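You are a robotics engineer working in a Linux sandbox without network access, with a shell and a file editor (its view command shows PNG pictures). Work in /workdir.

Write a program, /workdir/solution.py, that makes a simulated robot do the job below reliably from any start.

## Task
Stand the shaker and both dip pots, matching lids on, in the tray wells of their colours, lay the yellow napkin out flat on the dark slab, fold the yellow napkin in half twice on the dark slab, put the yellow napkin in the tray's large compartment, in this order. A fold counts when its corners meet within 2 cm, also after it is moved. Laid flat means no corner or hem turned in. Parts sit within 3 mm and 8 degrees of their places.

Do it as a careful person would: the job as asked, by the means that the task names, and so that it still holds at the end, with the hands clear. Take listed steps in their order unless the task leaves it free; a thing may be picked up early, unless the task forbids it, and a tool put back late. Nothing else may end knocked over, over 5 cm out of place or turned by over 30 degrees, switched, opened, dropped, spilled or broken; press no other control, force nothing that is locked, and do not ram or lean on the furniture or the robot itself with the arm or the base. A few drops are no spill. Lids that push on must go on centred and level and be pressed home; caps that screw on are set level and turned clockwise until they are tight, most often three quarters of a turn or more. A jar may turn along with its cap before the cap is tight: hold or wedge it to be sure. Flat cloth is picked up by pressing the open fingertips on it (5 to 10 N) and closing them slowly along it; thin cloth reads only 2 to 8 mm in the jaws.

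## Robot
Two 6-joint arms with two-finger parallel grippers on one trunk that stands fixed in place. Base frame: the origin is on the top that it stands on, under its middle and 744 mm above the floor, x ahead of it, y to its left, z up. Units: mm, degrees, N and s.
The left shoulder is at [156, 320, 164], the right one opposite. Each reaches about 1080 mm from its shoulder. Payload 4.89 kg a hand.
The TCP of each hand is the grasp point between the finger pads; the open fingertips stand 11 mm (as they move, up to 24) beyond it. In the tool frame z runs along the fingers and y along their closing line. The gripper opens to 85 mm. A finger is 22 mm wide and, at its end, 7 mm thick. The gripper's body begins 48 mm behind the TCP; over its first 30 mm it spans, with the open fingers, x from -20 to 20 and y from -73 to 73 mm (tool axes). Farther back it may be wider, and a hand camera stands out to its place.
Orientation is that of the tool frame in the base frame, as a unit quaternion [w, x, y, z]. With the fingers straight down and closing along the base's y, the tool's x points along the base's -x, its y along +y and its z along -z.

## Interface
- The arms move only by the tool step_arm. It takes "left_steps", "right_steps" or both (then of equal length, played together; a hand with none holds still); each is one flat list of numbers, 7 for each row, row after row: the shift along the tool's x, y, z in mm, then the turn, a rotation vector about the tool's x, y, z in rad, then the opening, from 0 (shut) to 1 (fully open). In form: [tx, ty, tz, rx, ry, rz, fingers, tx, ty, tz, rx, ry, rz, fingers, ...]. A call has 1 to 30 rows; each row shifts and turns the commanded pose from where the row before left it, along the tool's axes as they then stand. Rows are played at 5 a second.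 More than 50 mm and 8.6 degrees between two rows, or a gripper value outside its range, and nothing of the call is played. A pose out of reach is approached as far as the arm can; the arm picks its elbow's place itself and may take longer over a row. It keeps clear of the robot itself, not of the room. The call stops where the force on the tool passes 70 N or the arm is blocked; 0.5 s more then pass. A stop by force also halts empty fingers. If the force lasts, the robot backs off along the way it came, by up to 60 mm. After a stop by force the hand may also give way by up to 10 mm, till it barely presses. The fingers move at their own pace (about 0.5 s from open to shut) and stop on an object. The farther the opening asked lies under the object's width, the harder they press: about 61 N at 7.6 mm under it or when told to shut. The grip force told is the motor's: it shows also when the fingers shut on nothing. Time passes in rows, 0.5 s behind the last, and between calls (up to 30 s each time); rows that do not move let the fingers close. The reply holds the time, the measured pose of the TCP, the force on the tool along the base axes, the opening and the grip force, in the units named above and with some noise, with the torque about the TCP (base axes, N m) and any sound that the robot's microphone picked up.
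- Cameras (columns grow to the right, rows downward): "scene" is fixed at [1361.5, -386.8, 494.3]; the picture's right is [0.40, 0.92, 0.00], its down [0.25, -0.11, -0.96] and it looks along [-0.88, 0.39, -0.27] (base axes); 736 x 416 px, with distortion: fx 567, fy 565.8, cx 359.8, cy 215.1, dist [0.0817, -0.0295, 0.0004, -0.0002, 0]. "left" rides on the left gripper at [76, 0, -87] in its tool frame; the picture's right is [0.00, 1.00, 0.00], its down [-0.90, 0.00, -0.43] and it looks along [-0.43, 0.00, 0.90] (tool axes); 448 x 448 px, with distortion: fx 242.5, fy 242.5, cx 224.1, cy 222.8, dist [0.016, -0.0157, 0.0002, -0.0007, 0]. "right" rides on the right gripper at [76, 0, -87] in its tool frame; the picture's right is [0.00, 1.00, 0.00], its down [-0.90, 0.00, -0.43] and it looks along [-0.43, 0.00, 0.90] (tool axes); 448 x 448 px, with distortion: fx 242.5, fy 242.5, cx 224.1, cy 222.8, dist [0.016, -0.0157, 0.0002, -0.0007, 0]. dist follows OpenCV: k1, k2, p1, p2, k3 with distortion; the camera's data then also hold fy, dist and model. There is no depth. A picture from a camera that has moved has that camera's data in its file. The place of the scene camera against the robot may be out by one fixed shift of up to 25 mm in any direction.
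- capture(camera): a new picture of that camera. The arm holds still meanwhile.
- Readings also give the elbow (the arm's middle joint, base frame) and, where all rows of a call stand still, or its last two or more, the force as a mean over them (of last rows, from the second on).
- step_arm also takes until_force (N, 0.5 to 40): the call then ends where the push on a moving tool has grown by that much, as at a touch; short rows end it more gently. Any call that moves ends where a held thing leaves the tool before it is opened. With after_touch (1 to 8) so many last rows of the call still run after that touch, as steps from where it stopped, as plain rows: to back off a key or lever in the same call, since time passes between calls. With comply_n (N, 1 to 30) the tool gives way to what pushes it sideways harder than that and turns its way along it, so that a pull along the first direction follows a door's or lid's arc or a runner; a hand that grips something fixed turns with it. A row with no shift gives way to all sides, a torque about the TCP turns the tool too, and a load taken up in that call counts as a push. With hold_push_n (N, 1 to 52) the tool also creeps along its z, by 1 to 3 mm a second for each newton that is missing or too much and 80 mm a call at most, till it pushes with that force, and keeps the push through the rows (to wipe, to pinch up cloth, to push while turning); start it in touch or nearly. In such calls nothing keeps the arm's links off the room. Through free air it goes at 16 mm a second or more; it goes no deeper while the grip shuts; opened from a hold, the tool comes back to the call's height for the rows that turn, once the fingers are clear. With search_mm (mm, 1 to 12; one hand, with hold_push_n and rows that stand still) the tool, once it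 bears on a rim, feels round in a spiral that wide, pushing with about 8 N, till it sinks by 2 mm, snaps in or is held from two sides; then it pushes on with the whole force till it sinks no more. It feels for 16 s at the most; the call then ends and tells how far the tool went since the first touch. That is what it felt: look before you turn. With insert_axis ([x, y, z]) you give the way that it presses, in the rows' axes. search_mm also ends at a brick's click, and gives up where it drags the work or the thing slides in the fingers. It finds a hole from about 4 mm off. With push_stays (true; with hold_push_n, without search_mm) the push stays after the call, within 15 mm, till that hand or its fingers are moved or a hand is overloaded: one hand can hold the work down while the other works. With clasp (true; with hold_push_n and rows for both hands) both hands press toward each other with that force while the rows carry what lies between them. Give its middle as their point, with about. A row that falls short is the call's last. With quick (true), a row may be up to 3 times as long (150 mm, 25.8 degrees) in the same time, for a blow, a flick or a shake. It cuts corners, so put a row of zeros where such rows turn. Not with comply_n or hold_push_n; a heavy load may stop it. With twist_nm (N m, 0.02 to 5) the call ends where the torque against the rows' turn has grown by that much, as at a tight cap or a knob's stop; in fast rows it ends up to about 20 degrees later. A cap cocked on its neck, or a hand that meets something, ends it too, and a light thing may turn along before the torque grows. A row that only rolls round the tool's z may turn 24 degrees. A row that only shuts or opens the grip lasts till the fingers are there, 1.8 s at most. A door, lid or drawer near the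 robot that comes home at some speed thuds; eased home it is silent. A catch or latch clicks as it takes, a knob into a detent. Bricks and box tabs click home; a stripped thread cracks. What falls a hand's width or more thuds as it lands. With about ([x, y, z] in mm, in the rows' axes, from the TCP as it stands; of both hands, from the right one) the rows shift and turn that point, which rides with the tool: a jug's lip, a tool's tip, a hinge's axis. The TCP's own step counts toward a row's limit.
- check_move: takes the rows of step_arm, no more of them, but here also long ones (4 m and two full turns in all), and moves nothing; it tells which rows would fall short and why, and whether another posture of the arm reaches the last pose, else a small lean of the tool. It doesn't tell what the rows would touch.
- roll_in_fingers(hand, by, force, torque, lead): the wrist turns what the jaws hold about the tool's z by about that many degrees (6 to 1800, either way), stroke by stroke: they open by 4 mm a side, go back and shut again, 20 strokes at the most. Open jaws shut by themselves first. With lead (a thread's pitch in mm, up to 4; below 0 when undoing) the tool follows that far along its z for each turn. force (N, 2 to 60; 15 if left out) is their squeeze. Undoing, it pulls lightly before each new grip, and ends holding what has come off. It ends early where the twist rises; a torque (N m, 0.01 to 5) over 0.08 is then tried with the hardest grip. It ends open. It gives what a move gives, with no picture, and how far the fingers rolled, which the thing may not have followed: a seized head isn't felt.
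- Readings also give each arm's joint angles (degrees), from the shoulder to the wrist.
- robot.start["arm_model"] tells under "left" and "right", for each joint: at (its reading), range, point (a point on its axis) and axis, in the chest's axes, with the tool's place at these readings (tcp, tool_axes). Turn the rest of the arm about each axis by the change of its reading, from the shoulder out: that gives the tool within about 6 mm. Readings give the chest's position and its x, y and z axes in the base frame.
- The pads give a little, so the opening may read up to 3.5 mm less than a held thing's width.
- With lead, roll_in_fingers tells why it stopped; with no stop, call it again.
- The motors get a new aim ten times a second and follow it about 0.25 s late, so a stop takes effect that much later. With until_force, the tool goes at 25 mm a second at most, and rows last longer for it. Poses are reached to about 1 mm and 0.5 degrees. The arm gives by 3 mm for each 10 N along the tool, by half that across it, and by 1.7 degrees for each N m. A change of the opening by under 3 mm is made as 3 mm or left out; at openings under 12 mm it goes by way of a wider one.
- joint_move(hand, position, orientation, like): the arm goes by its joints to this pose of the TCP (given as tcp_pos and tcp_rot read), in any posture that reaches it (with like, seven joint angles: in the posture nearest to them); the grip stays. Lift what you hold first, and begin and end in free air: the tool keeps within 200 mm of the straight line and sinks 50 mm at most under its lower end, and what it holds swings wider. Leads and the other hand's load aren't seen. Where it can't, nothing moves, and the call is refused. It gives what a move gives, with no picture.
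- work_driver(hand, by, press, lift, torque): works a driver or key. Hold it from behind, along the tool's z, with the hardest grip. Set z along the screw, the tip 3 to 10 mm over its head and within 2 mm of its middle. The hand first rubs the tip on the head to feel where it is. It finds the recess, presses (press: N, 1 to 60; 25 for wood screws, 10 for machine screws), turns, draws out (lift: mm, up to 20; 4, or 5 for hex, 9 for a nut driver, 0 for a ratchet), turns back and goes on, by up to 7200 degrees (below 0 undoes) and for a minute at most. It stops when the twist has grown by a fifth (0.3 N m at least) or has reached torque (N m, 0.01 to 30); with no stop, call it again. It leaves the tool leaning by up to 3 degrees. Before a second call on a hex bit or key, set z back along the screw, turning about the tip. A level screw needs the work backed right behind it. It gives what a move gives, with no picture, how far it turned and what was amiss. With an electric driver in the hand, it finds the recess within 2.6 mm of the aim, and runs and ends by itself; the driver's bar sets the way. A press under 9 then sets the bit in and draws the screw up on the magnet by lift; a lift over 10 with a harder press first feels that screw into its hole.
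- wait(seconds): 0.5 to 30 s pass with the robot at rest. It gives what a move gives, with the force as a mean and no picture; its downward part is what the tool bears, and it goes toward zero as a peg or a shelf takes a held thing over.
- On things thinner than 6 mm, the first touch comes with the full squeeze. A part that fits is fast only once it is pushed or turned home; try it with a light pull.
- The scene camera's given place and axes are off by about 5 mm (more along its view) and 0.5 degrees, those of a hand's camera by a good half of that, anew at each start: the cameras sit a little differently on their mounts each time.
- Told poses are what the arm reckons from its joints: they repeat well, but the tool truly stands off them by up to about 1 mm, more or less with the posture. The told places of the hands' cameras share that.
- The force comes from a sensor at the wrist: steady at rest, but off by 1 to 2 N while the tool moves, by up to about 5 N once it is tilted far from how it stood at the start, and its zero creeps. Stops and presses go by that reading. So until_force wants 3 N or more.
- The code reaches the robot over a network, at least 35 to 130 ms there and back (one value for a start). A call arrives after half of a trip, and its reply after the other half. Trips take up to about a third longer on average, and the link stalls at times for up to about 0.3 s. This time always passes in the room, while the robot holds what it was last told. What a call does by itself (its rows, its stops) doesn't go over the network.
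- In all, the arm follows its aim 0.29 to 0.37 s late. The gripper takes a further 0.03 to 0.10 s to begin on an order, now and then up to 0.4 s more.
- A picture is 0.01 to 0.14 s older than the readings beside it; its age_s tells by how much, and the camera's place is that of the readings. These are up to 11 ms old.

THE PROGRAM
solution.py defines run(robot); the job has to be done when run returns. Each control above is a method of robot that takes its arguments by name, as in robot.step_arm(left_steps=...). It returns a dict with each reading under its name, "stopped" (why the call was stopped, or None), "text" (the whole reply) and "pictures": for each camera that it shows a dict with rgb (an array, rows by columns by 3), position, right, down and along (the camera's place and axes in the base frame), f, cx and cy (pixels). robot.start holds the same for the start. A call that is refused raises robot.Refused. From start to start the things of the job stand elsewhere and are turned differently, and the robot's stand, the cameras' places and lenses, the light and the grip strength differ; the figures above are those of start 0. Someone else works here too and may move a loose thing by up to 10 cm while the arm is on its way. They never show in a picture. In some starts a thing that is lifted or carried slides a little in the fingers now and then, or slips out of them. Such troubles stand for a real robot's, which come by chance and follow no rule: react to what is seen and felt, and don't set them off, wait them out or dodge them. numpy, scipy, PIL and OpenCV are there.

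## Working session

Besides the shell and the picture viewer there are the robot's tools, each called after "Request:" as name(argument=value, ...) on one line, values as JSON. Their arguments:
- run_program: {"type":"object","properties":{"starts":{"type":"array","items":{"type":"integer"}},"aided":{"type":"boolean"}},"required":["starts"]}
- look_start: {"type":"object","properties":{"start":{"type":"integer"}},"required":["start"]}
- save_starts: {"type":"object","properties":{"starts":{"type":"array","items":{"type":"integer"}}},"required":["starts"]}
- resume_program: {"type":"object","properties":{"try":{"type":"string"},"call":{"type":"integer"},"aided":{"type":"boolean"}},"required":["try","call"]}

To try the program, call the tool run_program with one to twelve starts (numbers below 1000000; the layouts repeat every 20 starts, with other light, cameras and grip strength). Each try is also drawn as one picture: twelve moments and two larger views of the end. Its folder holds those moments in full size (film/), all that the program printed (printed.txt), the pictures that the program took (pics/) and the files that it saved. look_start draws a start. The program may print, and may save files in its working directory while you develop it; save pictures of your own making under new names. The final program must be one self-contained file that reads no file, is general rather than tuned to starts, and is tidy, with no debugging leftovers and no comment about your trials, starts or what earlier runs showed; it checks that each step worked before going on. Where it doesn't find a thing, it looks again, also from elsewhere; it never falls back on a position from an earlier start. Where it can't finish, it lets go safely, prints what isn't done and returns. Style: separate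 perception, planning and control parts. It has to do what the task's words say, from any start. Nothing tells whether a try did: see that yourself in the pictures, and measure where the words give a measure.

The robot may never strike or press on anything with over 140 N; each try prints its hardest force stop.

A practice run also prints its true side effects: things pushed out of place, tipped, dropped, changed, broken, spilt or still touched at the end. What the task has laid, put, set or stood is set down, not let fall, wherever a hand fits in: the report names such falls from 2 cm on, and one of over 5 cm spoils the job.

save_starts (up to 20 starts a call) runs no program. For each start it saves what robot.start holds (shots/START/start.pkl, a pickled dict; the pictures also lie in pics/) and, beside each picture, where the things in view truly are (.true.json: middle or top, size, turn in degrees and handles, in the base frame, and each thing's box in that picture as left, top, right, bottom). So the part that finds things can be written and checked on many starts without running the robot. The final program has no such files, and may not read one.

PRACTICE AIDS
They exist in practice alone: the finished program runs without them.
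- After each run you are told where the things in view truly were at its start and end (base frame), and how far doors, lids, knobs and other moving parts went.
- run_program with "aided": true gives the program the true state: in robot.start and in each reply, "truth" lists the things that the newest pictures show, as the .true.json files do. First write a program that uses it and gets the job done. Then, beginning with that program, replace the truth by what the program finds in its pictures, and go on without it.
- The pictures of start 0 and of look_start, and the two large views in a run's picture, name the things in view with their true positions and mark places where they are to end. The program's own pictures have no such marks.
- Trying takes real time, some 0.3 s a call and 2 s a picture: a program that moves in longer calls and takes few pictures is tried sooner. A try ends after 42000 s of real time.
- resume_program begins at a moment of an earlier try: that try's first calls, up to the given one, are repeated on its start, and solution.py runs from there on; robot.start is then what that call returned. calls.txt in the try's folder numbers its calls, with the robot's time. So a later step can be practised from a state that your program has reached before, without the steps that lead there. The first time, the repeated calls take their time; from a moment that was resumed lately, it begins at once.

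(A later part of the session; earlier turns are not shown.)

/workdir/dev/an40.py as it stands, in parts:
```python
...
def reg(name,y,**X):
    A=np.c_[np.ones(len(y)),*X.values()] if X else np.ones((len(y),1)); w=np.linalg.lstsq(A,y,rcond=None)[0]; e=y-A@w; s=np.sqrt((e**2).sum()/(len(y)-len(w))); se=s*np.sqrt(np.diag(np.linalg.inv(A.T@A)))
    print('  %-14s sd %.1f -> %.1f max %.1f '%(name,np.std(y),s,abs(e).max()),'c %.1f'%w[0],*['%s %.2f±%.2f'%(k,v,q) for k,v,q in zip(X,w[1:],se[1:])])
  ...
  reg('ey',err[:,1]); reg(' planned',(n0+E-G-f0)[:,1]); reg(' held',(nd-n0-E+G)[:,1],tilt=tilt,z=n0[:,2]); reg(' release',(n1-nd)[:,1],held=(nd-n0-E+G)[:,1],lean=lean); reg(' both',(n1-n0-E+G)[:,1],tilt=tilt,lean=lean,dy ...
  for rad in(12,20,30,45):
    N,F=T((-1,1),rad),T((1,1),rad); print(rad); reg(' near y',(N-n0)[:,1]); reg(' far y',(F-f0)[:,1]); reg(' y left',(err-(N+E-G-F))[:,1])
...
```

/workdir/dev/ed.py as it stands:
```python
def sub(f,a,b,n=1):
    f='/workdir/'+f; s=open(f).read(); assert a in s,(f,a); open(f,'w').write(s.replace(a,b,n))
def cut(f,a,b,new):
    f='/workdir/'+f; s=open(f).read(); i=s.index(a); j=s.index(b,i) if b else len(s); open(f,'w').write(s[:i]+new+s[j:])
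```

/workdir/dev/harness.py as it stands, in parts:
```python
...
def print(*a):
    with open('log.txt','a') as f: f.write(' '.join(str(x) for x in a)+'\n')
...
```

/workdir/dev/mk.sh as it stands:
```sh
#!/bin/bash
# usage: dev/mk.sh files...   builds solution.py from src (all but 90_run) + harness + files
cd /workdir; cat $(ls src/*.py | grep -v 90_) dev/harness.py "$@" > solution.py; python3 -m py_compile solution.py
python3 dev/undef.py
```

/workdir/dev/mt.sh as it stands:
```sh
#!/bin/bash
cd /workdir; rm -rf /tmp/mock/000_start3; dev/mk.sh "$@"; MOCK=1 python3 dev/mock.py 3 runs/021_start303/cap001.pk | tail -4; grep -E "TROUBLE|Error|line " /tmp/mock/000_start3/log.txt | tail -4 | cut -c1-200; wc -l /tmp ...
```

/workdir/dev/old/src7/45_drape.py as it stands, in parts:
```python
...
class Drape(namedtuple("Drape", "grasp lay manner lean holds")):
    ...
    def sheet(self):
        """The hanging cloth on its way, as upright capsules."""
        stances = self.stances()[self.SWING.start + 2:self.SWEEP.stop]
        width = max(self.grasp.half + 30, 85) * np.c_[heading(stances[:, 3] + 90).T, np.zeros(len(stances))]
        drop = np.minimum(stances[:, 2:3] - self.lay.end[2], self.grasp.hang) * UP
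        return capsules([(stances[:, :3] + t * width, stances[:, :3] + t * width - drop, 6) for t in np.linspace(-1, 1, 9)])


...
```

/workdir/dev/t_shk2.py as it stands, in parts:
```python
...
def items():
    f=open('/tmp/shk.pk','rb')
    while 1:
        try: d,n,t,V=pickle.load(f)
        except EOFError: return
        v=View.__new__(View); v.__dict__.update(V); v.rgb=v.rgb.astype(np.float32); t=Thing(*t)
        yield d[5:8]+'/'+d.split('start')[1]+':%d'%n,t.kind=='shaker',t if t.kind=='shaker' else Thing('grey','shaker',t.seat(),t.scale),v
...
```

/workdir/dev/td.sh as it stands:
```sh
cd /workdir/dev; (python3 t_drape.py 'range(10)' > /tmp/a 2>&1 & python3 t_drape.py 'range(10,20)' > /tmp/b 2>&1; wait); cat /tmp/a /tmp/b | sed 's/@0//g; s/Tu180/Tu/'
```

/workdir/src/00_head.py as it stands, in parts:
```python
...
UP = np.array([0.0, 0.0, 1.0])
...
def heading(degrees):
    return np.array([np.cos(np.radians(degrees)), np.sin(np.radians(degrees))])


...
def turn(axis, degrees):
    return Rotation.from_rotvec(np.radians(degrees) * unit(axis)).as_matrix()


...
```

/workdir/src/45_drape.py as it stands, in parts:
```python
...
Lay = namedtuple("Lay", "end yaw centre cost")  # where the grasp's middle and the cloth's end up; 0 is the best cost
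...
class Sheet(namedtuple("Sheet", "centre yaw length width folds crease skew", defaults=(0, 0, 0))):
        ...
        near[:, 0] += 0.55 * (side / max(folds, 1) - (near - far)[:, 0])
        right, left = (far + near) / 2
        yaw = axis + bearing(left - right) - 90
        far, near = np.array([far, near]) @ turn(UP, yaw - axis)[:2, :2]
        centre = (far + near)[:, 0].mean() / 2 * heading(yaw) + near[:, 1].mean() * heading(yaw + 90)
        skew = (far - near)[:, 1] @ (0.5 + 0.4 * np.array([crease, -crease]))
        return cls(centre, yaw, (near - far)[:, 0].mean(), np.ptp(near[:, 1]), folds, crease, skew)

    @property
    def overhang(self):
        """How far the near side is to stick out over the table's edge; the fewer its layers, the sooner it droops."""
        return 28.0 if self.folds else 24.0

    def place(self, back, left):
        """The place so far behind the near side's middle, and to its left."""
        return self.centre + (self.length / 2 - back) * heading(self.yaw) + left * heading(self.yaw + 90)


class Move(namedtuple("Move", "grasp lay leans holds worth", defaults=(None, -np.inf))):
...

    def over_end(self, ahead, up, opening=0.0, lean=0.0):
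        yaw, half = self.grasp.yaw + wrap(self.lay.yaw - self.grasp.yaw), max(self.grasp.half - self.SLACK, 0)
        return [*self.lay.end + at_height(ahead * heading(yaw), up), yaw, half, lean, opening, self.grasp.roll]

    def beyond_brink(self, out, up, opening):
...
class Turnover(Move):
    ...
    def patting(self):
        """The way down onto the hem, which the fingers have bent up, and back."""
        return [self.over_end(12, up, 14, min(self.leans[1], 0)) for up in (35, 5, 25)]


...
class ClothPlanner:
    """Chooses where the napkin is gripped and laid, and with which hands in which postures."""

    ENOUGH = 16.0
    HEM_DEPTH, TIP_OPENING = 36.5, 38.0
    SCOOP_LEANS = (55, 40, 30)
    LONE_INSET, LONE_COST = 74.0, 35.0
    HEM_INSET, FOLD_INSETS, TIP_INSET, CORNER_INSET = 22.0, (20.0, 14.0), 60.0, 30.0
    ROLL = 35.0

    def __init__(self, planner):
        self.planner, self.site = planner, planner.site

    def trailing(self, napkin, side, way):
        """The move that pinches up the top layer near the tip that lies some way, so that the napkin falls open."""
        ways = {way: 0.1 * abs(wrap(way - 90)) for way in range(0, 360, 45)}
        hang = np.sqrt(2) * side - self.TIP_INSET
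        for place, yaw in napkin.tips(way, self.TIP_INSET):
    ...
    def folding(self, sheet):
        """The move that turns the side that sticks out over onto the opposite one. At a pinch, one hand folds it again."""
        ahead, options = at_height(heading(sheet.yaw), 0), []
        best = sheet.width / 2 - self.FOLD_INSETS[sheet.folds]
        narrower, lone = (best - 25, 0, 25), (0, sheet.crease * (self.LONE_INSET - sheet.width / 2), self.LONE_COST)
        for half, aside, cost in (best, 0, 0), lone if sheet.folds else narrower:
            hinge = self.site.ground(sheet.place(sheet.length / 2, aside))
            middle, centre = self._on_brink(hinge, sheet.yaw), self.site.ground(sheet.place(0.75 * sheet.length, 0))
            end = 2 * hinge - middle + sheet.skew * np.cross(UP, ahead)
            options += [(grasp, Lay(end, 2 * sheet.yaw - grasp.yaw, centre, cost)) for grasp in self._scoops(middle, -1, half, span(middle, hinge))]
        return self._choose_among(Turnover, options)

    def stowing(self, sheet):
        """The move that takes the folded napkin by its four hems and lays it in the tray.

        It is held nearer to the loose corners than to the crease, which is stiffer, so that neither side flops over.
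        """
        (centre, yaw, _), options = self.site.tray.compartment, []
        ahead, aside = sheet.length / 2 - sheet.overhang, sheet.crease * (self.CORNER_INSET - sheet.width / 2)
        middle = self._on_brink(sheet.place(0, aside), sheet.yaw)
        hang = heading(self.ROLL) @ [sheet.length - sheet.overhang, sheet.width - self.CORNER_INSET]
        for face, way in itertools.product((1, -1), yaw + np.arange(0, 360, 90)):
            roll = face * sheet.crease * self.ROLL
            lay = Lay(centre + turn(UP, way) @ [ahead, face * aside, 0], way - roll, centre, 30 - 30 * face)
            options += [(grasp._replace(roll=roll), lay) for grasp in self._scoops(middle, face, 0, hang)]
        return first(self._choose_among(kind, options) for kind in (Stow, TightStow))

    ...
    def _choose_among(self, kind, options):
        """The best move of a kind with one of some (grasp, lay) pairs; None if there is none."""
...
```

```bash
cd /workdir && cat src/20_napkin.py && cat dev/t_drape.py && ls runs | tail -50
```

```text
# ======================================================================================
# Perception: the napkin
# ======================================================================================

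# A straight stretch of the outline, with the cloth on its left; `square` tells at which ends it makes a right angle.
Edge = namedtuple("Edge", "start end square")


def fit_line(points):
    """A place on the line through points, and its direction from the first of them toward the last."""
    direction, place = cv2.fitLine(points.astype(np.float32), cv2.DIST_L1, 0, 0.01, 0.01).reshape(2, 2).astype(float)
    return place, direction * np.copysign(1, direction @ (points[-1] - points[0]))


def find_napkin(views, grid, on_wood):
    """The napkin on a grid of 1 mm, if the views show all of it. `on_wood` marks where the ground is yellowish too."""
    colours = np.array([cv2.GaussianBlur(view.colours(grid), (5, 5), 1.0) for view in views])
    seen = np.isfinite(colours).all(-1)
    colours = np.take_along_axis(np.nan_to_num(colours), seen.argmax(0)[None, ..., None], axis=0)[0]
    red, green, blue = np.moveaxis(tone(colours), -1, 0)
    gold = (green - blue) * (red - green > -0.04) * (red - green < 0.8 * (green - blue))
    full = np.sort(gold, axis=None)[-9000]
    cloth = np.uint8(gold > full * np.where(on_wood, 0.76, 0.5))
    cloth = cv2.morphologyEx(cv2.morphologyEx(cloth, cv2.MORPH_OPEN, disc(3)), cv2.MORPH_CLOSE, disc(5))
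    outlines = cv2.findContours(cloth, cv2.RETR_EXTERNAL, cv2.CHAIN_APPROX_NONE)[0]
    if full < 0.55 or not outlines:
        return None
    cells = tuple(max(outlines, key=cv2.contourArea)[:, 0, ::-1].T)
    napkin = Napkin(grid[cells][:, :2])
    return napkin if napkin.area > 8000 and ndimage.binary_erosion(seen.any(0), iterations=3)[cells].all() else None


class Napkin:
    """The napkin as its outline, which runs counterclockwise, shows it from above."""

    def __init__(self, outline):
        self.outline = outline
        self.contour = outline.astype(np.float32)
        moments = cv2.moments(self.contour[:, None])
        self.area = moments["m00"]
        self.centre = np.array([moments["m10"], moments["m01"]]) / self.area

    def depth(self, place):
        """How far a place lies inside the outline."""
        return cv2.pointPolygonTest(self.contour, (float(place[0]), float(place[1])), True)

    def chord(self, place, direction):
        """How far the cloth reaches back (below 0) and ahead from a place along a direction."""
        offsets = self.outline - place
        sides = offsets @ left_of(direction) > 0
        crossings = offsets[sides != np.roll(sides, 1)] @ direction
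        if self.depth(place) < 1:
            return np.zeros(2)
        return np.array([crossings[crossings < 0].max(), crossings[crossings > 0].min()])

    def edges(self, band):
        """The straight stretches of the outline, cut to where a band of this depth along them is all cloth."""
        bends = cv2.approxPolyDP(self.contour, 8, True)[:, 0]
        marks = sorted(np.linalg.norm(self.outline - bend, axis=1).argmin() for bend in bends)
        for begin, end in zip(marks, marks[1:] + [marks[0] + len(self.outline)]):
            points = self.outline.take(range(begin + 8, end - 8), axis=0, mode="wrap")
            if len(points) > 50:
                place, along = fit_line(points)
                rim, shallow, middle, deep = (self.chord(place + depth * left_of(along), along) for depth in (6, 25, band, 85))
                back, ahead = max(rim[0], shallow[0], middle[0]), min(rim[1], shallow[1], middle[1])
                square = (abs(deep - shallow) < 14) & (abs(middle - shallow) < 12) & (abs(rim - shallow) < 25)
                yield Edge(place + back * along, place + ahead * along, square)

    def hems(self, yaw, side):
        """The box of the whole cloth behind a hem that lies open from corner to corner and faces about a heading, if one does."""
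        reaches = self.outline @ heading(yaw + np.arange(-48, 49, 2))
        rims = reaches > reaches.max(0) - 18
        place, along = fit_line(self.outline[rims[:, rims.sum(0).argmax()]])
        facing = yaw + wrap(bearing(along) - 90 - yaw, 180)
        rights, lefts = np.transpose([self.chord(place - depth * heading(facing), heading(facing + 90)) for depth in (13, 25)])
        right, left = rights.max(), lefts.min()
        if self.area > 0.55 * side ** 2 and 0.8 * side < left - right < 1.08 * side:
            yield place + (left + right) / 2 * heading(facing + 90) - side / 2 * heading(facing), facing, side, left - right

    def corners(self):
        """The corners of the four-sided figure that the outline follows best."""
        corners = cv2.boxPoints(cv2.minAreaRect(self.contour)).astype(float)
        for reach in (40, 14, 7):
            lines = []
            for start, end in zip(corners, np.roll(corners, -1, axis=0)):
                along, offsets = unit(end - start), self.outline - (start + end) / 2
                near = (abs(offsets @ along) < 0.4 * span(start, end)) & (abs(offsets @ left_of(along)) < reach)
                place, along = fit_line(self.outline[near]) if near.sum() > 30 else (start, along)
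                lines.append([*left_of(along), -left_of(along) @ place])
            crossings = np.cross(np.roll(lines, 1, axis=0), lines)
            corners = crossings[:, :2] / crossings[:, 2:]
        return corners

    def box(self, yaw):
        """The smallest rectangle round the outline: its middle, its axis nearest to a heading, its length that way, its width."""
        centre, sides, angle = cv2.minAreaRect(self.contour)
        axis = yaw + wrap(angle - yaw, 90)
        return (np.array(centre), axis, *(sides if abs(wrap(axis - angle, 180)) < 45 else sides[::-1]))

    def ends(self, yaw):
        """The box's axis nearest to a heading, and the tips in that axis's frame: those behind and ahead, right and left."""
        axis, tips = self.box(yaw)[1], []
        for signs in itertools.product((-1, 1), repeat=2):
            points = self.outline @ turn(UP, axis)[:2, :2] * signs
            near = np.linalg.norm(points - points[points.sum(1).argmax()], axis=1) < 12
            tips.append(signs * points[near].max(0))
        return axis, np.reshape(tips, (2, 2, 2))

    def is_flat(self, slack=1.0):
        """Whether it shows as a full square, with no corner or hem turned in. `slack` widens the limits."""
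        corners = self.corners()
        chords = np.array([[np.ptp(self.chord((start + end) / 2, unit(end - start)))
                            for start, end in np.linspace(*corners[sides, :], 11)[1::2]]
                           for sides in ([[0, 3], [1, 2]], [[0, 1], [3, 2]])])
        flaws = (np.ptp(chords, axis=1).max() / 15, np.ptp(chords.mean(1)) / 10, -min(map(self.depth, corners)) / 11.5,
                 abs(span(*corners[::2]) - span(*corners[1::2])) / 25,
                 (1.007 - self.area / cv2.contourArea(corners.astype(np.float32))) / 0.01)
        return max(flaws) < slack

    def tips(self, way, inset):
        """Places so far behind the outline's tips, with the headings of these, from the tip that lies some way on."""
        for off in (0, 90, -90, 180):
            offsets = self.outline - self.centre
            tip = self.outline[(offsets @ heading(way + off) + np.linalg.norm(offsets, axis=1)).argmax()]
            near = self.outline[np.linalg.norm(self.outline - tip, axis=1) < 1.3 * inset]
            outward = unit(tip - near.mean(0))
            if self.depth(tip - inset * outward) > 10:
                yield tip - inset * outward, bearing(outward)
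from t_plan import *
def fin(site):
    site.brink=233.
    for k in N.values(): site.things[k]=in_place(site.tray,k)
def f(d,site):
    if not d: return '-'
    return '%d%s%s'%(round(wrap(d.lay.yaw-site.slab.yaw)),{30:'~~',40:'~'}.get(abs(d.grasp.lean),''),''.join('' if not h.tilt and len(d.holds)>1 else k[0]+str(abs(h.tilt)//15) for k,h in d.holds.items()))+('' if d.leans==d.LEANS[0] else '^%d'%d.LEANS.index(d.leans))
H=lambda y:at_height(heading(y),0)
def rect(c,yaw,d,w):
    C=[c[:2]+turn(UP,yaw)[:2,:2]@[a*d/2,b*w/2] for a,b in((1,-1),(1,1),(-1,1),(-1,-1),(1,-1))]
    return Napkin(np.vstack([np.linspace(p,q,int(span(p,q)),endpoint=False) for p,q in zip(C,C[1:])]))
class E: pass
def kite(T):
    import json
    r=json.loads(open('/workdir/runs/033_start1200/rec.jsonl').readline()); O=np.array(r['outline']); O=np.stack([O,(O+np.roll(O,-1,0))/2],1).reshape(-1,2); A=np.array(r['C1'])[:,:2]; B=np.array(T['yellow napkin']['own_corners'])[:,:2]
    return Napkin((O-A[1])@turn(UP,bearing(B[3]-B[1])-bearing(A[3]-A[1]))[:2,:2].T+B[1])
if __name__=='__main__':
  for s in eval(sys.argv[1]):
    site,st,T=true_site(s); fin(site); e=E(); e.arms=None; e.site=site; e.planner=Planner(site); F=Folding(e); sl=site.slab; t0=time.time(); o=[]
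    nap=kite(T)
    for i in range(11):
        t1=time.time(); m=first(F.moves(nap)); o+=[type(m).__name__[:2]+(f(m,site).replace('-180','180') if not isinstance(m,Slide) else '')+('' if not m or isinstance(m,(Stow,Turnover)) else '@%d'%round((m.lay.centre-sl.centre)@sl.axes()[:,1]))+('(%ds)'%(time.time()-t1) if time.time()-t1>8 else '')]
        if not m or isinstance(m,Stow): break
        F.note(m); F.stage+=type(m) not in(Slide,Spread)
        if isinstance(m,Slide) and not F.stage and not m.grasp.half: nap=Napkin(nap.outline+m.lay.centre[:2]-nap.centre); continue
        nap=rect(m.lay.centre,sl.yaw+90*(F.stage==2 and isinstance(m,Turnover)),(320,320,320,165)[F.stage],(320,320,165,165)[F.stage])
    print(s,*o,'%.0fs'%(time.time()-t0),flush=True)
042_start3097
042_start3118
043_start3120
043_start3142
043_start3165
043_start3187
043_start3214
043_start3235
043_start3256
043_start3279
043_start3284
043_start3308
043_start3338
043_start3341
044_start3363
044_start3388
044_start3419
044_start3430
044_start3453
044_start3462
044_start3485
044_start3508
044_start3529
044_start3541
044_start3576
044_start3592
045_start10000
045_start10021
045_start10042
045_start10063
045_start10084
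045_start10105
045_start10126
045_start10147
045_start10168
045_start10189
045_start10210
045_start10231
046_start5040
046_start5074
046_start5118
046_start5131
046_start5324
046_start5368
046_start5410
046_start5542
046_start5635
046_start5656
046_start5738
046_start5853
```

```bash
cd /workdir && python3 - <<'E'
s=open('dev/an40.py').read()
s=s.replace("  for rad in(12,20,30,45):","  n0,f0,err,G,E,P=(v[:,:2] for v in(n0,f0,err,G,E,P))\n  for rad in(12,20,30,45):")
open('dev/an40.py','w').write(s)
E
python3 dev/an40.py 041 042 043 044 046; echo; python3 dev/an40.py 046
```

```text
52
  ey             sd 4.7 -> 4.7 max 15.4  c 0.7
   planned       sd 2.9 -> 3.0 max 6.7  c 2.4
   held          sd 2.9 -> 2.5 max 6.3  c 2.2 tilt -0.14±0.05 z 0.24±0.08
   release       sd 2.7 -> 2.3 max 8.5  c -0.3 held -0.45±0.11 lean 0.02±0.02
   both          sd 2.7 -> 2.8 max 10.0  c 0.7 tilt -0.10±0.05 lean 0.01±0.02 dyaw 0.00±28497679346534.58
   base          sd 1.8 -> 1.8 max 9.0  c 0.4
12
   near y        sd 2.1 -> 2.1 max 6.7  c -0.6
   far y         sd 2.4 -> 2.4 max 8.0  c 1.5
   y left        sd 4.4 -> 4.5 max 15.1  c 0.4
   x left        sd 7.8 -> 4.0 max 9.3  c -3.7 lean -0.23±0.04 low 0.63±0.12 tilt 0.23±0.08 short 0.21±0.22
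20
   near y        sd 2.2 -> 2.3 max 9.9  c 0.0
   far y         sd 2.5 -> 2.5 max 8.7  c 1.9
   y left        sd 4.3 -> 4.3 max 14.9  c 0.2
   x left        sd 7.6 -> 3.7 max 9.2  c -3.4 lean -0.23±0.04 low 0.61±0.11 tilt 0.22±0.07 short 0.24±0.20
30
   near y        sd 2.4 -> 2.4 max 10.7  c 0.2
   far y         sd 2.5 -> 2.5 max 9.7  c 2.1
   y left        sd 4.2 -> 4.3 max 14.9  c 0.2
   x left        sd 7.6 -> 3.8 max 10.2  c -2.8 lean -0.23±0.04 low 0.59±0.11 tilt 0.22±0.07 short 0.23±0.21
45
   near y        sd 2.6 -> 2.6 max 12.2  c 0.3
   far y         sd 2.7 -> 2.7 max 11.8  c 2.3
   y left        sd 4.3 -> 4.3 max 15.0  c 0.3
   x left        sd 7.5 -> 3.9 max 10.3  c -2.3 lean -0.23±0.04 low 0.57±0.11 tilt 0.21±0.08 short 0.23±0.23

9
  ey             sd 5.3 -> 5.6 max 9.7  c 3.2
   planned       sd 3.6 -> 3.8 max 7.1  c 3.2
   held          sd 3.2 -> 2.9 max 5.0  c 5.5 tilt -0.21±0.13 z 0.36±0.19
   release       sd 3.8 -> 1.5 max 2.5  c 0.3 held -1.40±0.20 lean -0.14±0.05
   both          sd 1.9 -> 2.0 max 3.4  c -0.8 tilt 0.07±0.10 lean -0.09±0.06 dyaw -0.00±51245040251889.97
   base          sd 1.2 -> 1.2 max 2.4  c 0.3
12
   near y        sd 2.8 -> 3.0 max 6.4  c -0.4
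   far y         sd 3.4 -> 3.6 max 7.2  c 2.3
   y left        sd 4.5 -> 4.8 max 7.6  c 2.6
   x left        sd 6.6 -> 5.4 max 6.7  c 7.0 lean -0.40±0.21 low 0.52±0.58 tilt 0.06±0.31 short -0.51±1.17
20
   near y        sd 3.8 -> 4.0 max 9.5  c 0.4
   far y         sd 3.6 -> 3.8 max 7.7  c 2.9
   y left        sd 4.4 -> 4.7 max 7.1  c 2.5
   x left        sd 6.2 -> 4.9 max 6.1  c 5.6 lean -0.39±0.17 low 0.43±0.52 tilt 0.16±0.27 short -0.37±0.97
30
   near y        sd 4.1 -> 4.3 max 10.3  c 0.6
   far y         sd 3.8 -> 4.1 max 8.5  c 3.2
   y left        sd 4.6 -> 4.9 max 7.9  c 2.6
   x left        sd 6.2 -> 4.9 max 6.1  c 7.0 lean -0.40±0.18 low 0.40±0.52 tilt 0.15±0.27 short -0.49±1.05
45
   near y        sd 4.5 -> 4.8 max 11.7  c 0.8
   far y         sd 4.4 -> 4.7 max 10.4  c 3.7
   y left        sd 4.7 -> 5.0 max 8.1  c 2.8
   x left        sd 6.3 -> 5.1 max 6.4  c 13.3 lean -0.46±0.19 low 0.25±0.55 tilt 0.10±0.30 short -1.03±1.45
```

```bash
cd /workdir && cat >> dev/an40.py <<'E'
  print('direct'); reg('x-off',(err-(P-E))[:,0],lean=lean,low=low,tilt=tilt); reg('x-off',(err-(P-E))[:,0],lean=lean,low=low)
  for l in sorted(set(zip(lean,np.round(low)))):
    m=(lean==l[0])&(np.round(low)==l[1]); print(l,m.sum(),'off %.1f'%(P-E)[m,0].mean(),'err',np.round(err[m,0]).astype(int),'tilt',tilt[m].astype(int))
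E
python3 dev/an40.py 041 042 043 044 046 | sed -n '/direct/,$p'; cat dev/e45.py; cat dev/an30.py
```

```text
direct
  x-off          sd 7.7 -> 4.5 max 11.3  c -6.8 lean -0.20±0.04 low 0.62±0.13 tilt 0.27±0.08
  x-off          sd 7.7 -> 4.9 max 11.3  c -1.9 lean -0.19±0.05 low 0.68±0.14
(np.int64(-10), np.float64(12.0)) 5 off -5.0 err [ 2 16  2 -3  4] tilt [15 15 15 15 15]
(np.int64(-10), np.float64(28.0)) 1 off -21.6 err [1] tilt [15]
(np.int64(0), np.float64(13.0)) 11 off -2.1 err [ 4 -5 10  6  8  5  8  5  0  3 -3] tilt [15 15 30 30 30 30 15 30 15 30 15]
(np.int64(0), np.float64(18.0)) 1 off -8.3 err [9] tilt [30]
(np.int64(0), np.float64(23.0)) 1 off -13.4 err [2] tilt [30]
(np.int64(0), np.float64(28.0)) 3 off -16.0 err [ 2 -3 -5] tilt [15 15 30]
(np.int64(10), np.float64(12.0)) 10 off -0.5 err [ 3 16 -1  4 -8 13  7  2 -9  1] tilt [30 30 15 30 15 30 15 15 15 15]
(np.int64(10), np.float64(21.0)) 1 off -8.1 err [-3] tilt [15]
(np.int64(10), np.float64(26.0)) 1 off -12.0 err [9] tilt [30]
(np.int64(25), np.float64(10.0)) 7 off 2.5 err [-3  4 14  3  6  7  3] tilt [15 30 30 15 15 30 30]
(np.int64(40), np.float64(8.0)) 10 off 4.7 err [ 1  0 -2 -1  2 -1 -3  1  1  0] tilt [15 15 15 15 30 15 15 30 15 15]
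(np.int64(40), np.float64(20.0)) 1 off 0.7 err [5] tilt [30]
class D45(LabDraping):
    def secure(s,hands):
        Draping.secure(s,hands)
        if isinstance(s.move,(Stow,Flatten)): s.snap('h')
class F45(LabFolding):
    LOOKS=20
def main(robot):
    eyes=prepare(robot,True); F=F45(eyes,D45)
    try: print('left',F.run())
    except Stop: pass
"""max adjacent corner distance by stage"""
import sys,glob,json,numpy as np
def m(C):
    C=np.array(C); return np.linalg.norm(C-np.roll(C,1,0),axis=1)
S=[]
for run in sys.argv[1:]:
  for d in sorted(glob.glob('/workdir/runs/%s_*'%run)):
    try: R=[json.loads(l) for l in open(d+'/rec.jsonl')]
    except: continue
    out=[]; v={}
    for r in R:
        t=r.get('tag')
        if t in('f1','a'): x=np.sort(m(r['C1']))[1]; out.append('%s %d'%(t,x)); v[t]=x
        elif t in('f2','b'): x=m(r['C1']).max(); out.append('%s %d'%(t+('L' if t=='f2' and len(r['holds'])==1 else '')+('(%d)'%r['leans'][1] if t=='f2' else ''),x)); v[t]=x
        elif t=='in':
            out.append('in(%d,%d) '%(np.sign(r['grasp']['lean']),r['leans'][1])+'/'.join('%d'%m(r[k]).max() for k in('Cr','Ch','Cd','C1') if k in r)+' o%d'%(100*r['open'])); v[t]=m(r['C1']).max()
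    if out: print(d[-13:].replace('_start',' '),*out,sep='|')
    if len(v)==5: S.append([v[k] for k in('f1','a','f2','b','in')])
S=np.array(S); print(len(S),np.median(S,0).round(1),np.percentile(S,85,0).round(1),(S>20).mean(0).round(2))
```

```bash
cd /workdir && grep -n "class Refold\|ROLLS" src/*.py; cp -r src dev/old/src20 && python3 - <<'E'
import sys; sys.path.insert(0,'dev')
from ed import sub
f='src/45_drape.py'
sub(f,'''    def over_end(self, ahead, up, opening=0.0, lean=0.0):
        """The steeper the fingers end, the farther on the hem falls from them."""
        return super().over_end(ahead + 0.25 * self.leans[1] - 5.5, up, opening, lean)
''','''    @property
    def short(self):
        """How far before the end the fingers let go; the steeper they are, the farther on the hem falls from them."""
        return 5.5 - 0.25 * self.leans[1]

    def over_end(self, ahead, up, opening=0.0, lean=0.0):
        return super().over_end(ahead - self.short, up, opening, lean)
''')
sub(f,'''        return [self.over_end(12, up, 14, min(self.leans[1], 0)) for up in (35, 5, 25)]
''','''        return [self.over_end(self.short + 10, up, 14, min(self.leans[1], 0)) for up in (35, 5, 25)]


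class ThickTurnover(Turnover):
    """Two layers bend less sharply under the fingers, so these stay higher, or the page would shove the rest along."""

    @property
    def low(self):
        return 22 - 0.33 * self.leans[1]

    @property
    def short(self):
        return 16 - 0.5 * self.leans[1]
''')
sub(f,"return self._choose_among(Turnover, options)","return self._choose_among(ThickTurnover if sheet.folds else Turnover, options)")
sub(f,"    ROLL = 35.0\n","    ROLL_COSTS = {30: 0, 20: 4, 10: 25, 0: 45}\n")
sub(f,'''        It is held nearer to the loose corners than to the crease, which is stiffer, so that neither side flops over.
''','''        It is held close to the loose corners, so that these can't shift, and the hand rolls as the rest swings down.
''')
sub(f,'''        hang = heading(self.ROLL) @ [sheet.length - sheet.overhang, sheet.width - self.CORNER_INSET]
        for face, way in itertools.product((1, -1), yaw + np.arange(0, 360, 90)):
            roll = face * sheet.crease * self.ROLL
            lay = Lay(centre + turn(UP, way) @ [ahead, face * aside, 0], way - roll, centre, 30 - 30 * face)
''','''        for face, way, (roll, cost) in itertools.product((1, -1), yaw + np.arange(0, 360, 90), self.ROLL_COSTS.items()):
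            hang = heading(roll) @ [sheet.length - sheet.overhang, sheet.width - self.CORNER_INSET]
            roll *= face * sheet.crease
            lay = Lay(centre + turn(UP, way) @ [ahead, face * aside, 0], way - roll, centre, cost + 30 - 30 * face)
''')
sub('dev/t_drape.py',"+('' if d.leans==d.LEANS[0]","+('R%d'%abs(d.grasp.roll) if isinstance(d,Stow) else '')+('' if d.grasp.lean>=0 or not isinstance(d,Stow) else 'F')+('' if d.leans==d.LEANS[0]")
E
grep -n "Turnover" dev/w.py; timeout 570 bash dev/td.sh
```

```text
0 Sp90r2 Sl(27s) Fl90l2^1@40 Sl@40 Tur1l1^4 Sl@-52(11s) Th180r1l1^5 Sl@-66 St93l1R30 53s
1 Sp-80l1r2@-28 Sl@-28 Fl5l2 Sl Tul2^1 Sl@-91(8s) Th180r1l1 Sl@-106(9s) St-48l2R30^1 30s
2 Sp90r2 Sl Fl85l2r1@-28 Sl@-28 Tul2^1 Sl@-94(9s) Th180r1l1^1 Sl@-109 St-49l2R30^1 30s
3 Sp90r1l1 Sl Fl0l2@-28 Sl@-28 Tul1 Sl@-120 Th180l2 Sl@-109 St-67l1R30 23s
4 Sp90r1l1 Sl(8s) Fl85l2r1@-28 Sl@-28 Tul1^1 Sl@-119(9s) Th180l2 Sl@-109 St8l0R30^1 29s
5 Sp110r1l1 Sl(8s) Fl-85^2@28 Sl@28 Tu^2 Sl@-88 Th180l2^1 Sl@-103 St-165l2R20^2 31s
6 Sp90r1l2 Sl Fl-85^1 Sl Tul1^2 Sl@-92(9s) Th180r1l1^1 Sl@-106 St-54l1R30 21s
7 Sp90l2r1 Sl Fl90^1 Sl Tur2 Sl@92(8s) Th180r1l1^1 Sl@56 St-125l0R30^1 27s
8 Sl Sp90r1l1 Sl(8s) Fl5l2@-28 Sl@-28 Tur1l2 Sl@-119(8s) Th180r1l1 Sl@-109 St-74l1R30 25s
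9 Sp90r1l1 Sl Fl90l2r1 Sl Tul1^1 Sl@-91(8s) Th180l2 Sl@-106 St114l1R30^2 24s
10 Sp90r1l1 Sl Fl85l2r1 Sl Tul1 Sl@-91(8s) Th180l2^1 Sl@-106 St99l0R20 20s
11 Sp90r2 Sl Fl0l2@-28 Sl@-28 Tul1^1 Sl@-119(8s) Th180l2 Sl@-109 St19l1R20^1 21s
12 Sp90l2 Sl Fl-85l1^1@-28 Sl@-28 Tul2^1 Sl@-119(9s) Th180r1l1^2 Sl@-109 St64l1R30 24s
13 Sp90r2 Sl Fl0l2@-28 Sl@-28 Tur1l1 Sl@-120 Th180r1l2 Sl@-109 St-68l2R30^1 22s
14 Sp90r1l1 Sl Fl-90^1@28 Sl@28 Tul1^1 Sl@-63 Th180r1l1^1 Sl@-78 St91l1R30^2 23s
15 Sp100l2 Sl Fl-85l1r2 Sl Tur1 Sl@92 Th180r2 Sl@106 St48l0R30F^2 25s
16 Sp90r1l1^2 Sl Fl-5l1r1@-28 Sl@-3 Tur2^2 Sl@88(10s) Th180r1l1^4 Sl@103 St74r1R20 31s
17 Sp90r2 Sl Fl-85 Sl@-25 Tul2 Sl@-117(8s) Th180r1l1^1 Sl@-106 St50l0R30^1 22s
18 Sp90r1l1 Sl Fl85l1^1 Sl Tul1 Sl@-92 Th180l2^1 Sl@-106 St-53l1R30 22s
19 Sp90r2 Sl Fl90l1@-28 Sl@-28 Tur1^1 Sl@64 Th180r2^1 Sl@78(8s) St83l1R20 26s
```

```bash
cd /workdir && cat dev/w.py | head -120; dev/mt.sh dev/w.py dev/e45.py
```

```text
import json
MOCK='MOCK' in os.environ
def record(**k):
    with open('rec.jsonl','a') as f: f.write(json.dumps(k,default=lambda a:np.round(a,1).tolist())+'\n')
def corners(robot):
    if MOCK: return np.array(robot.truth['dark slab']['top'])+[[160,-160,0],[160,160,0],[-160,160,0],[-160,-160,0.]]
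    return np.array(robot.truth['yellow napkin']['own_corners'],float)
class Stop(Exception): pass
class LabDraping(Draping):
    def run(s,d,done):
        s.move=d; s.rec.update(kind=type(d).__name__,grasp=d.grasp._asdict(),lay=d.lay._asdict(),leans=d.leans,holds=d.holds,pinches=[],W=[]); r=Draping.run(s,d,done); s.rec['held']=r; return r
    def state(s): a=s.arms; return [(h[0],a.opening[h],a.width(h),a.squeeze(h)) for h in s.move.holds]
    def snap(s,name):
        a=s.arms
        for c in list(s.move.holds)[:1+(name=='r')]: a.picture(c); print('tag',a.robot.npic,'w%s%s'%(name,TAG(s.rec)))
        s.rec['C'+name]=corners(a.robot); s.rec['P'+name]=[a.pose(h).pos+23.7*a.pose(h).rot[:,2] for h in s.move.holds]; s.rec['F'+name]=[a.force(h) for h in s.move.holds]
    def pinch(s,g,hands,press): Draping.pinch(s,g,hands,press); s.rec['pinches'].append(s.state())
    def scoop(s,m): r=Draping.scoop(s,m); s.rec['pinches'].append(s.state()); s.snap('r'); return r
    def follow(s,st,step,**k): Draping.follow(s,st,step,**k); s.rec['W'].append(s.state())
    def carry(s,m):
        r=Draping.carry(s,m)
        if r and m.grasp.lean: s.snap('d')
        return r
    def slide(s,m): r=Draping.slide(s,m); s.snap('d'); return r
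def TAG(rec): return 'sh' if rec.get('kind')=='Flatten' else 'st' if rec.get('kind')=='Trail' else 's' if rec.get('kind')=='Spread' else ('sl','sm','a','b')[rec['stage']] if rec.get('kind')=='Slide' else ('s','f1','f2','in')[rec['stage']]
class LabFolding(Folding):
    LOOKS=11
    def __init__(s,eyes,D=LabDraping):
        Folding.__init__(s,eyes); s.r=eyes.arms.robot; s.draping=D(eyes.arms); s.draping.rec={'stage':0}; s.var={}; s.n=0
    def inspect(s):
        rec=s.draping.rec; tag=TAG(rec); was=s.stage
        if MOCK and s.n: s.eyes.see_napkin=lambda *a:s.fake(tag); s.eyes.check_tray=lambda:0
        nap=Folding.inspect(s); s.n+=1; note(s.r,tag,nap); t=s.r.truth['yellow napkin']
        record(**dict(rec,tag=tag,C1=corners(s.r),Q=nap.corners(),box=nap.box(s.site.slab.yaw),area=nap.area,open=t['lies_open'],top=t['top_z']-s.site.level,pic=s.r.npic,t=s.r.last['time'],var=s.var,side=s.side,slab=s.site.slab,brink=s.site.brink,comp=s.site.tray.compartment,creases=s.creases,outline=nap.outline[::2]),judged=s.stage)
        s.after(was,s.stage,nap); s.draping.rec={'stage':s.stage,'C0':corners(s.r)}; return nap
    def fake(s,tag):
        l,w={'s':(160,140),'sh':(160,160),'sl':(160,140),'sm':(160,160),'f1':(80,160),'a':(160,80),'st':(100,120)}.get(tag,(80,80)); P=np.array([[l,-w],[l,w],[-l,w],[-l,-w],[l,-w]])@turn(UP,s.site.slab.yaw)[:2,:2].T+s.place[:2]
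        return Napkin(np.vstack([np.linspace(a,b,int(span(a,b)),endpoint=False) for a,b in zip(P,P[1:])]))
    def after(s,was,st,nap):
        if s.n>s.LOOKS: raise Stop
        if st==s.var.get('reset') and not hasattr(s,'did'): s.did=1; s.stage=0
def prepare(robot,rigid=False):
    if MOCK:
        T=robot.truth; sl=T['dark slab']; S=np.array(sl['top'],float); site=Site(); site.level=S[2]; site.slab=Square(S,sl['yaw']+90,210); n=site.slab.axes()[:,1]; site.wall=(n,n@S+636); site.brink=233.
        tr=T['bamboo tasting tray']; sc=tr['size'][1]/322; A=turn(UP,tr['yaw']); site.tray=tray_from_wells(*[at_height(tr['centre'],S[2])+A@[k*74.5,114.4,0]*sc for k in(-1,1)],-90); site.bare=99.*~site.on_tray(site.grid()); return Eyes(Arms(robot,Planner(site)))
    eyes=start_eyes(robot)
    if rigid: print('left',Setting(eyes).run()); report_rigid(robot)
    else: eyes.THINGS=(); eyes.take_stock()
    return eyes
mock done 3 360
10 /tmp/mock/000_start3/rec.jsonl
```

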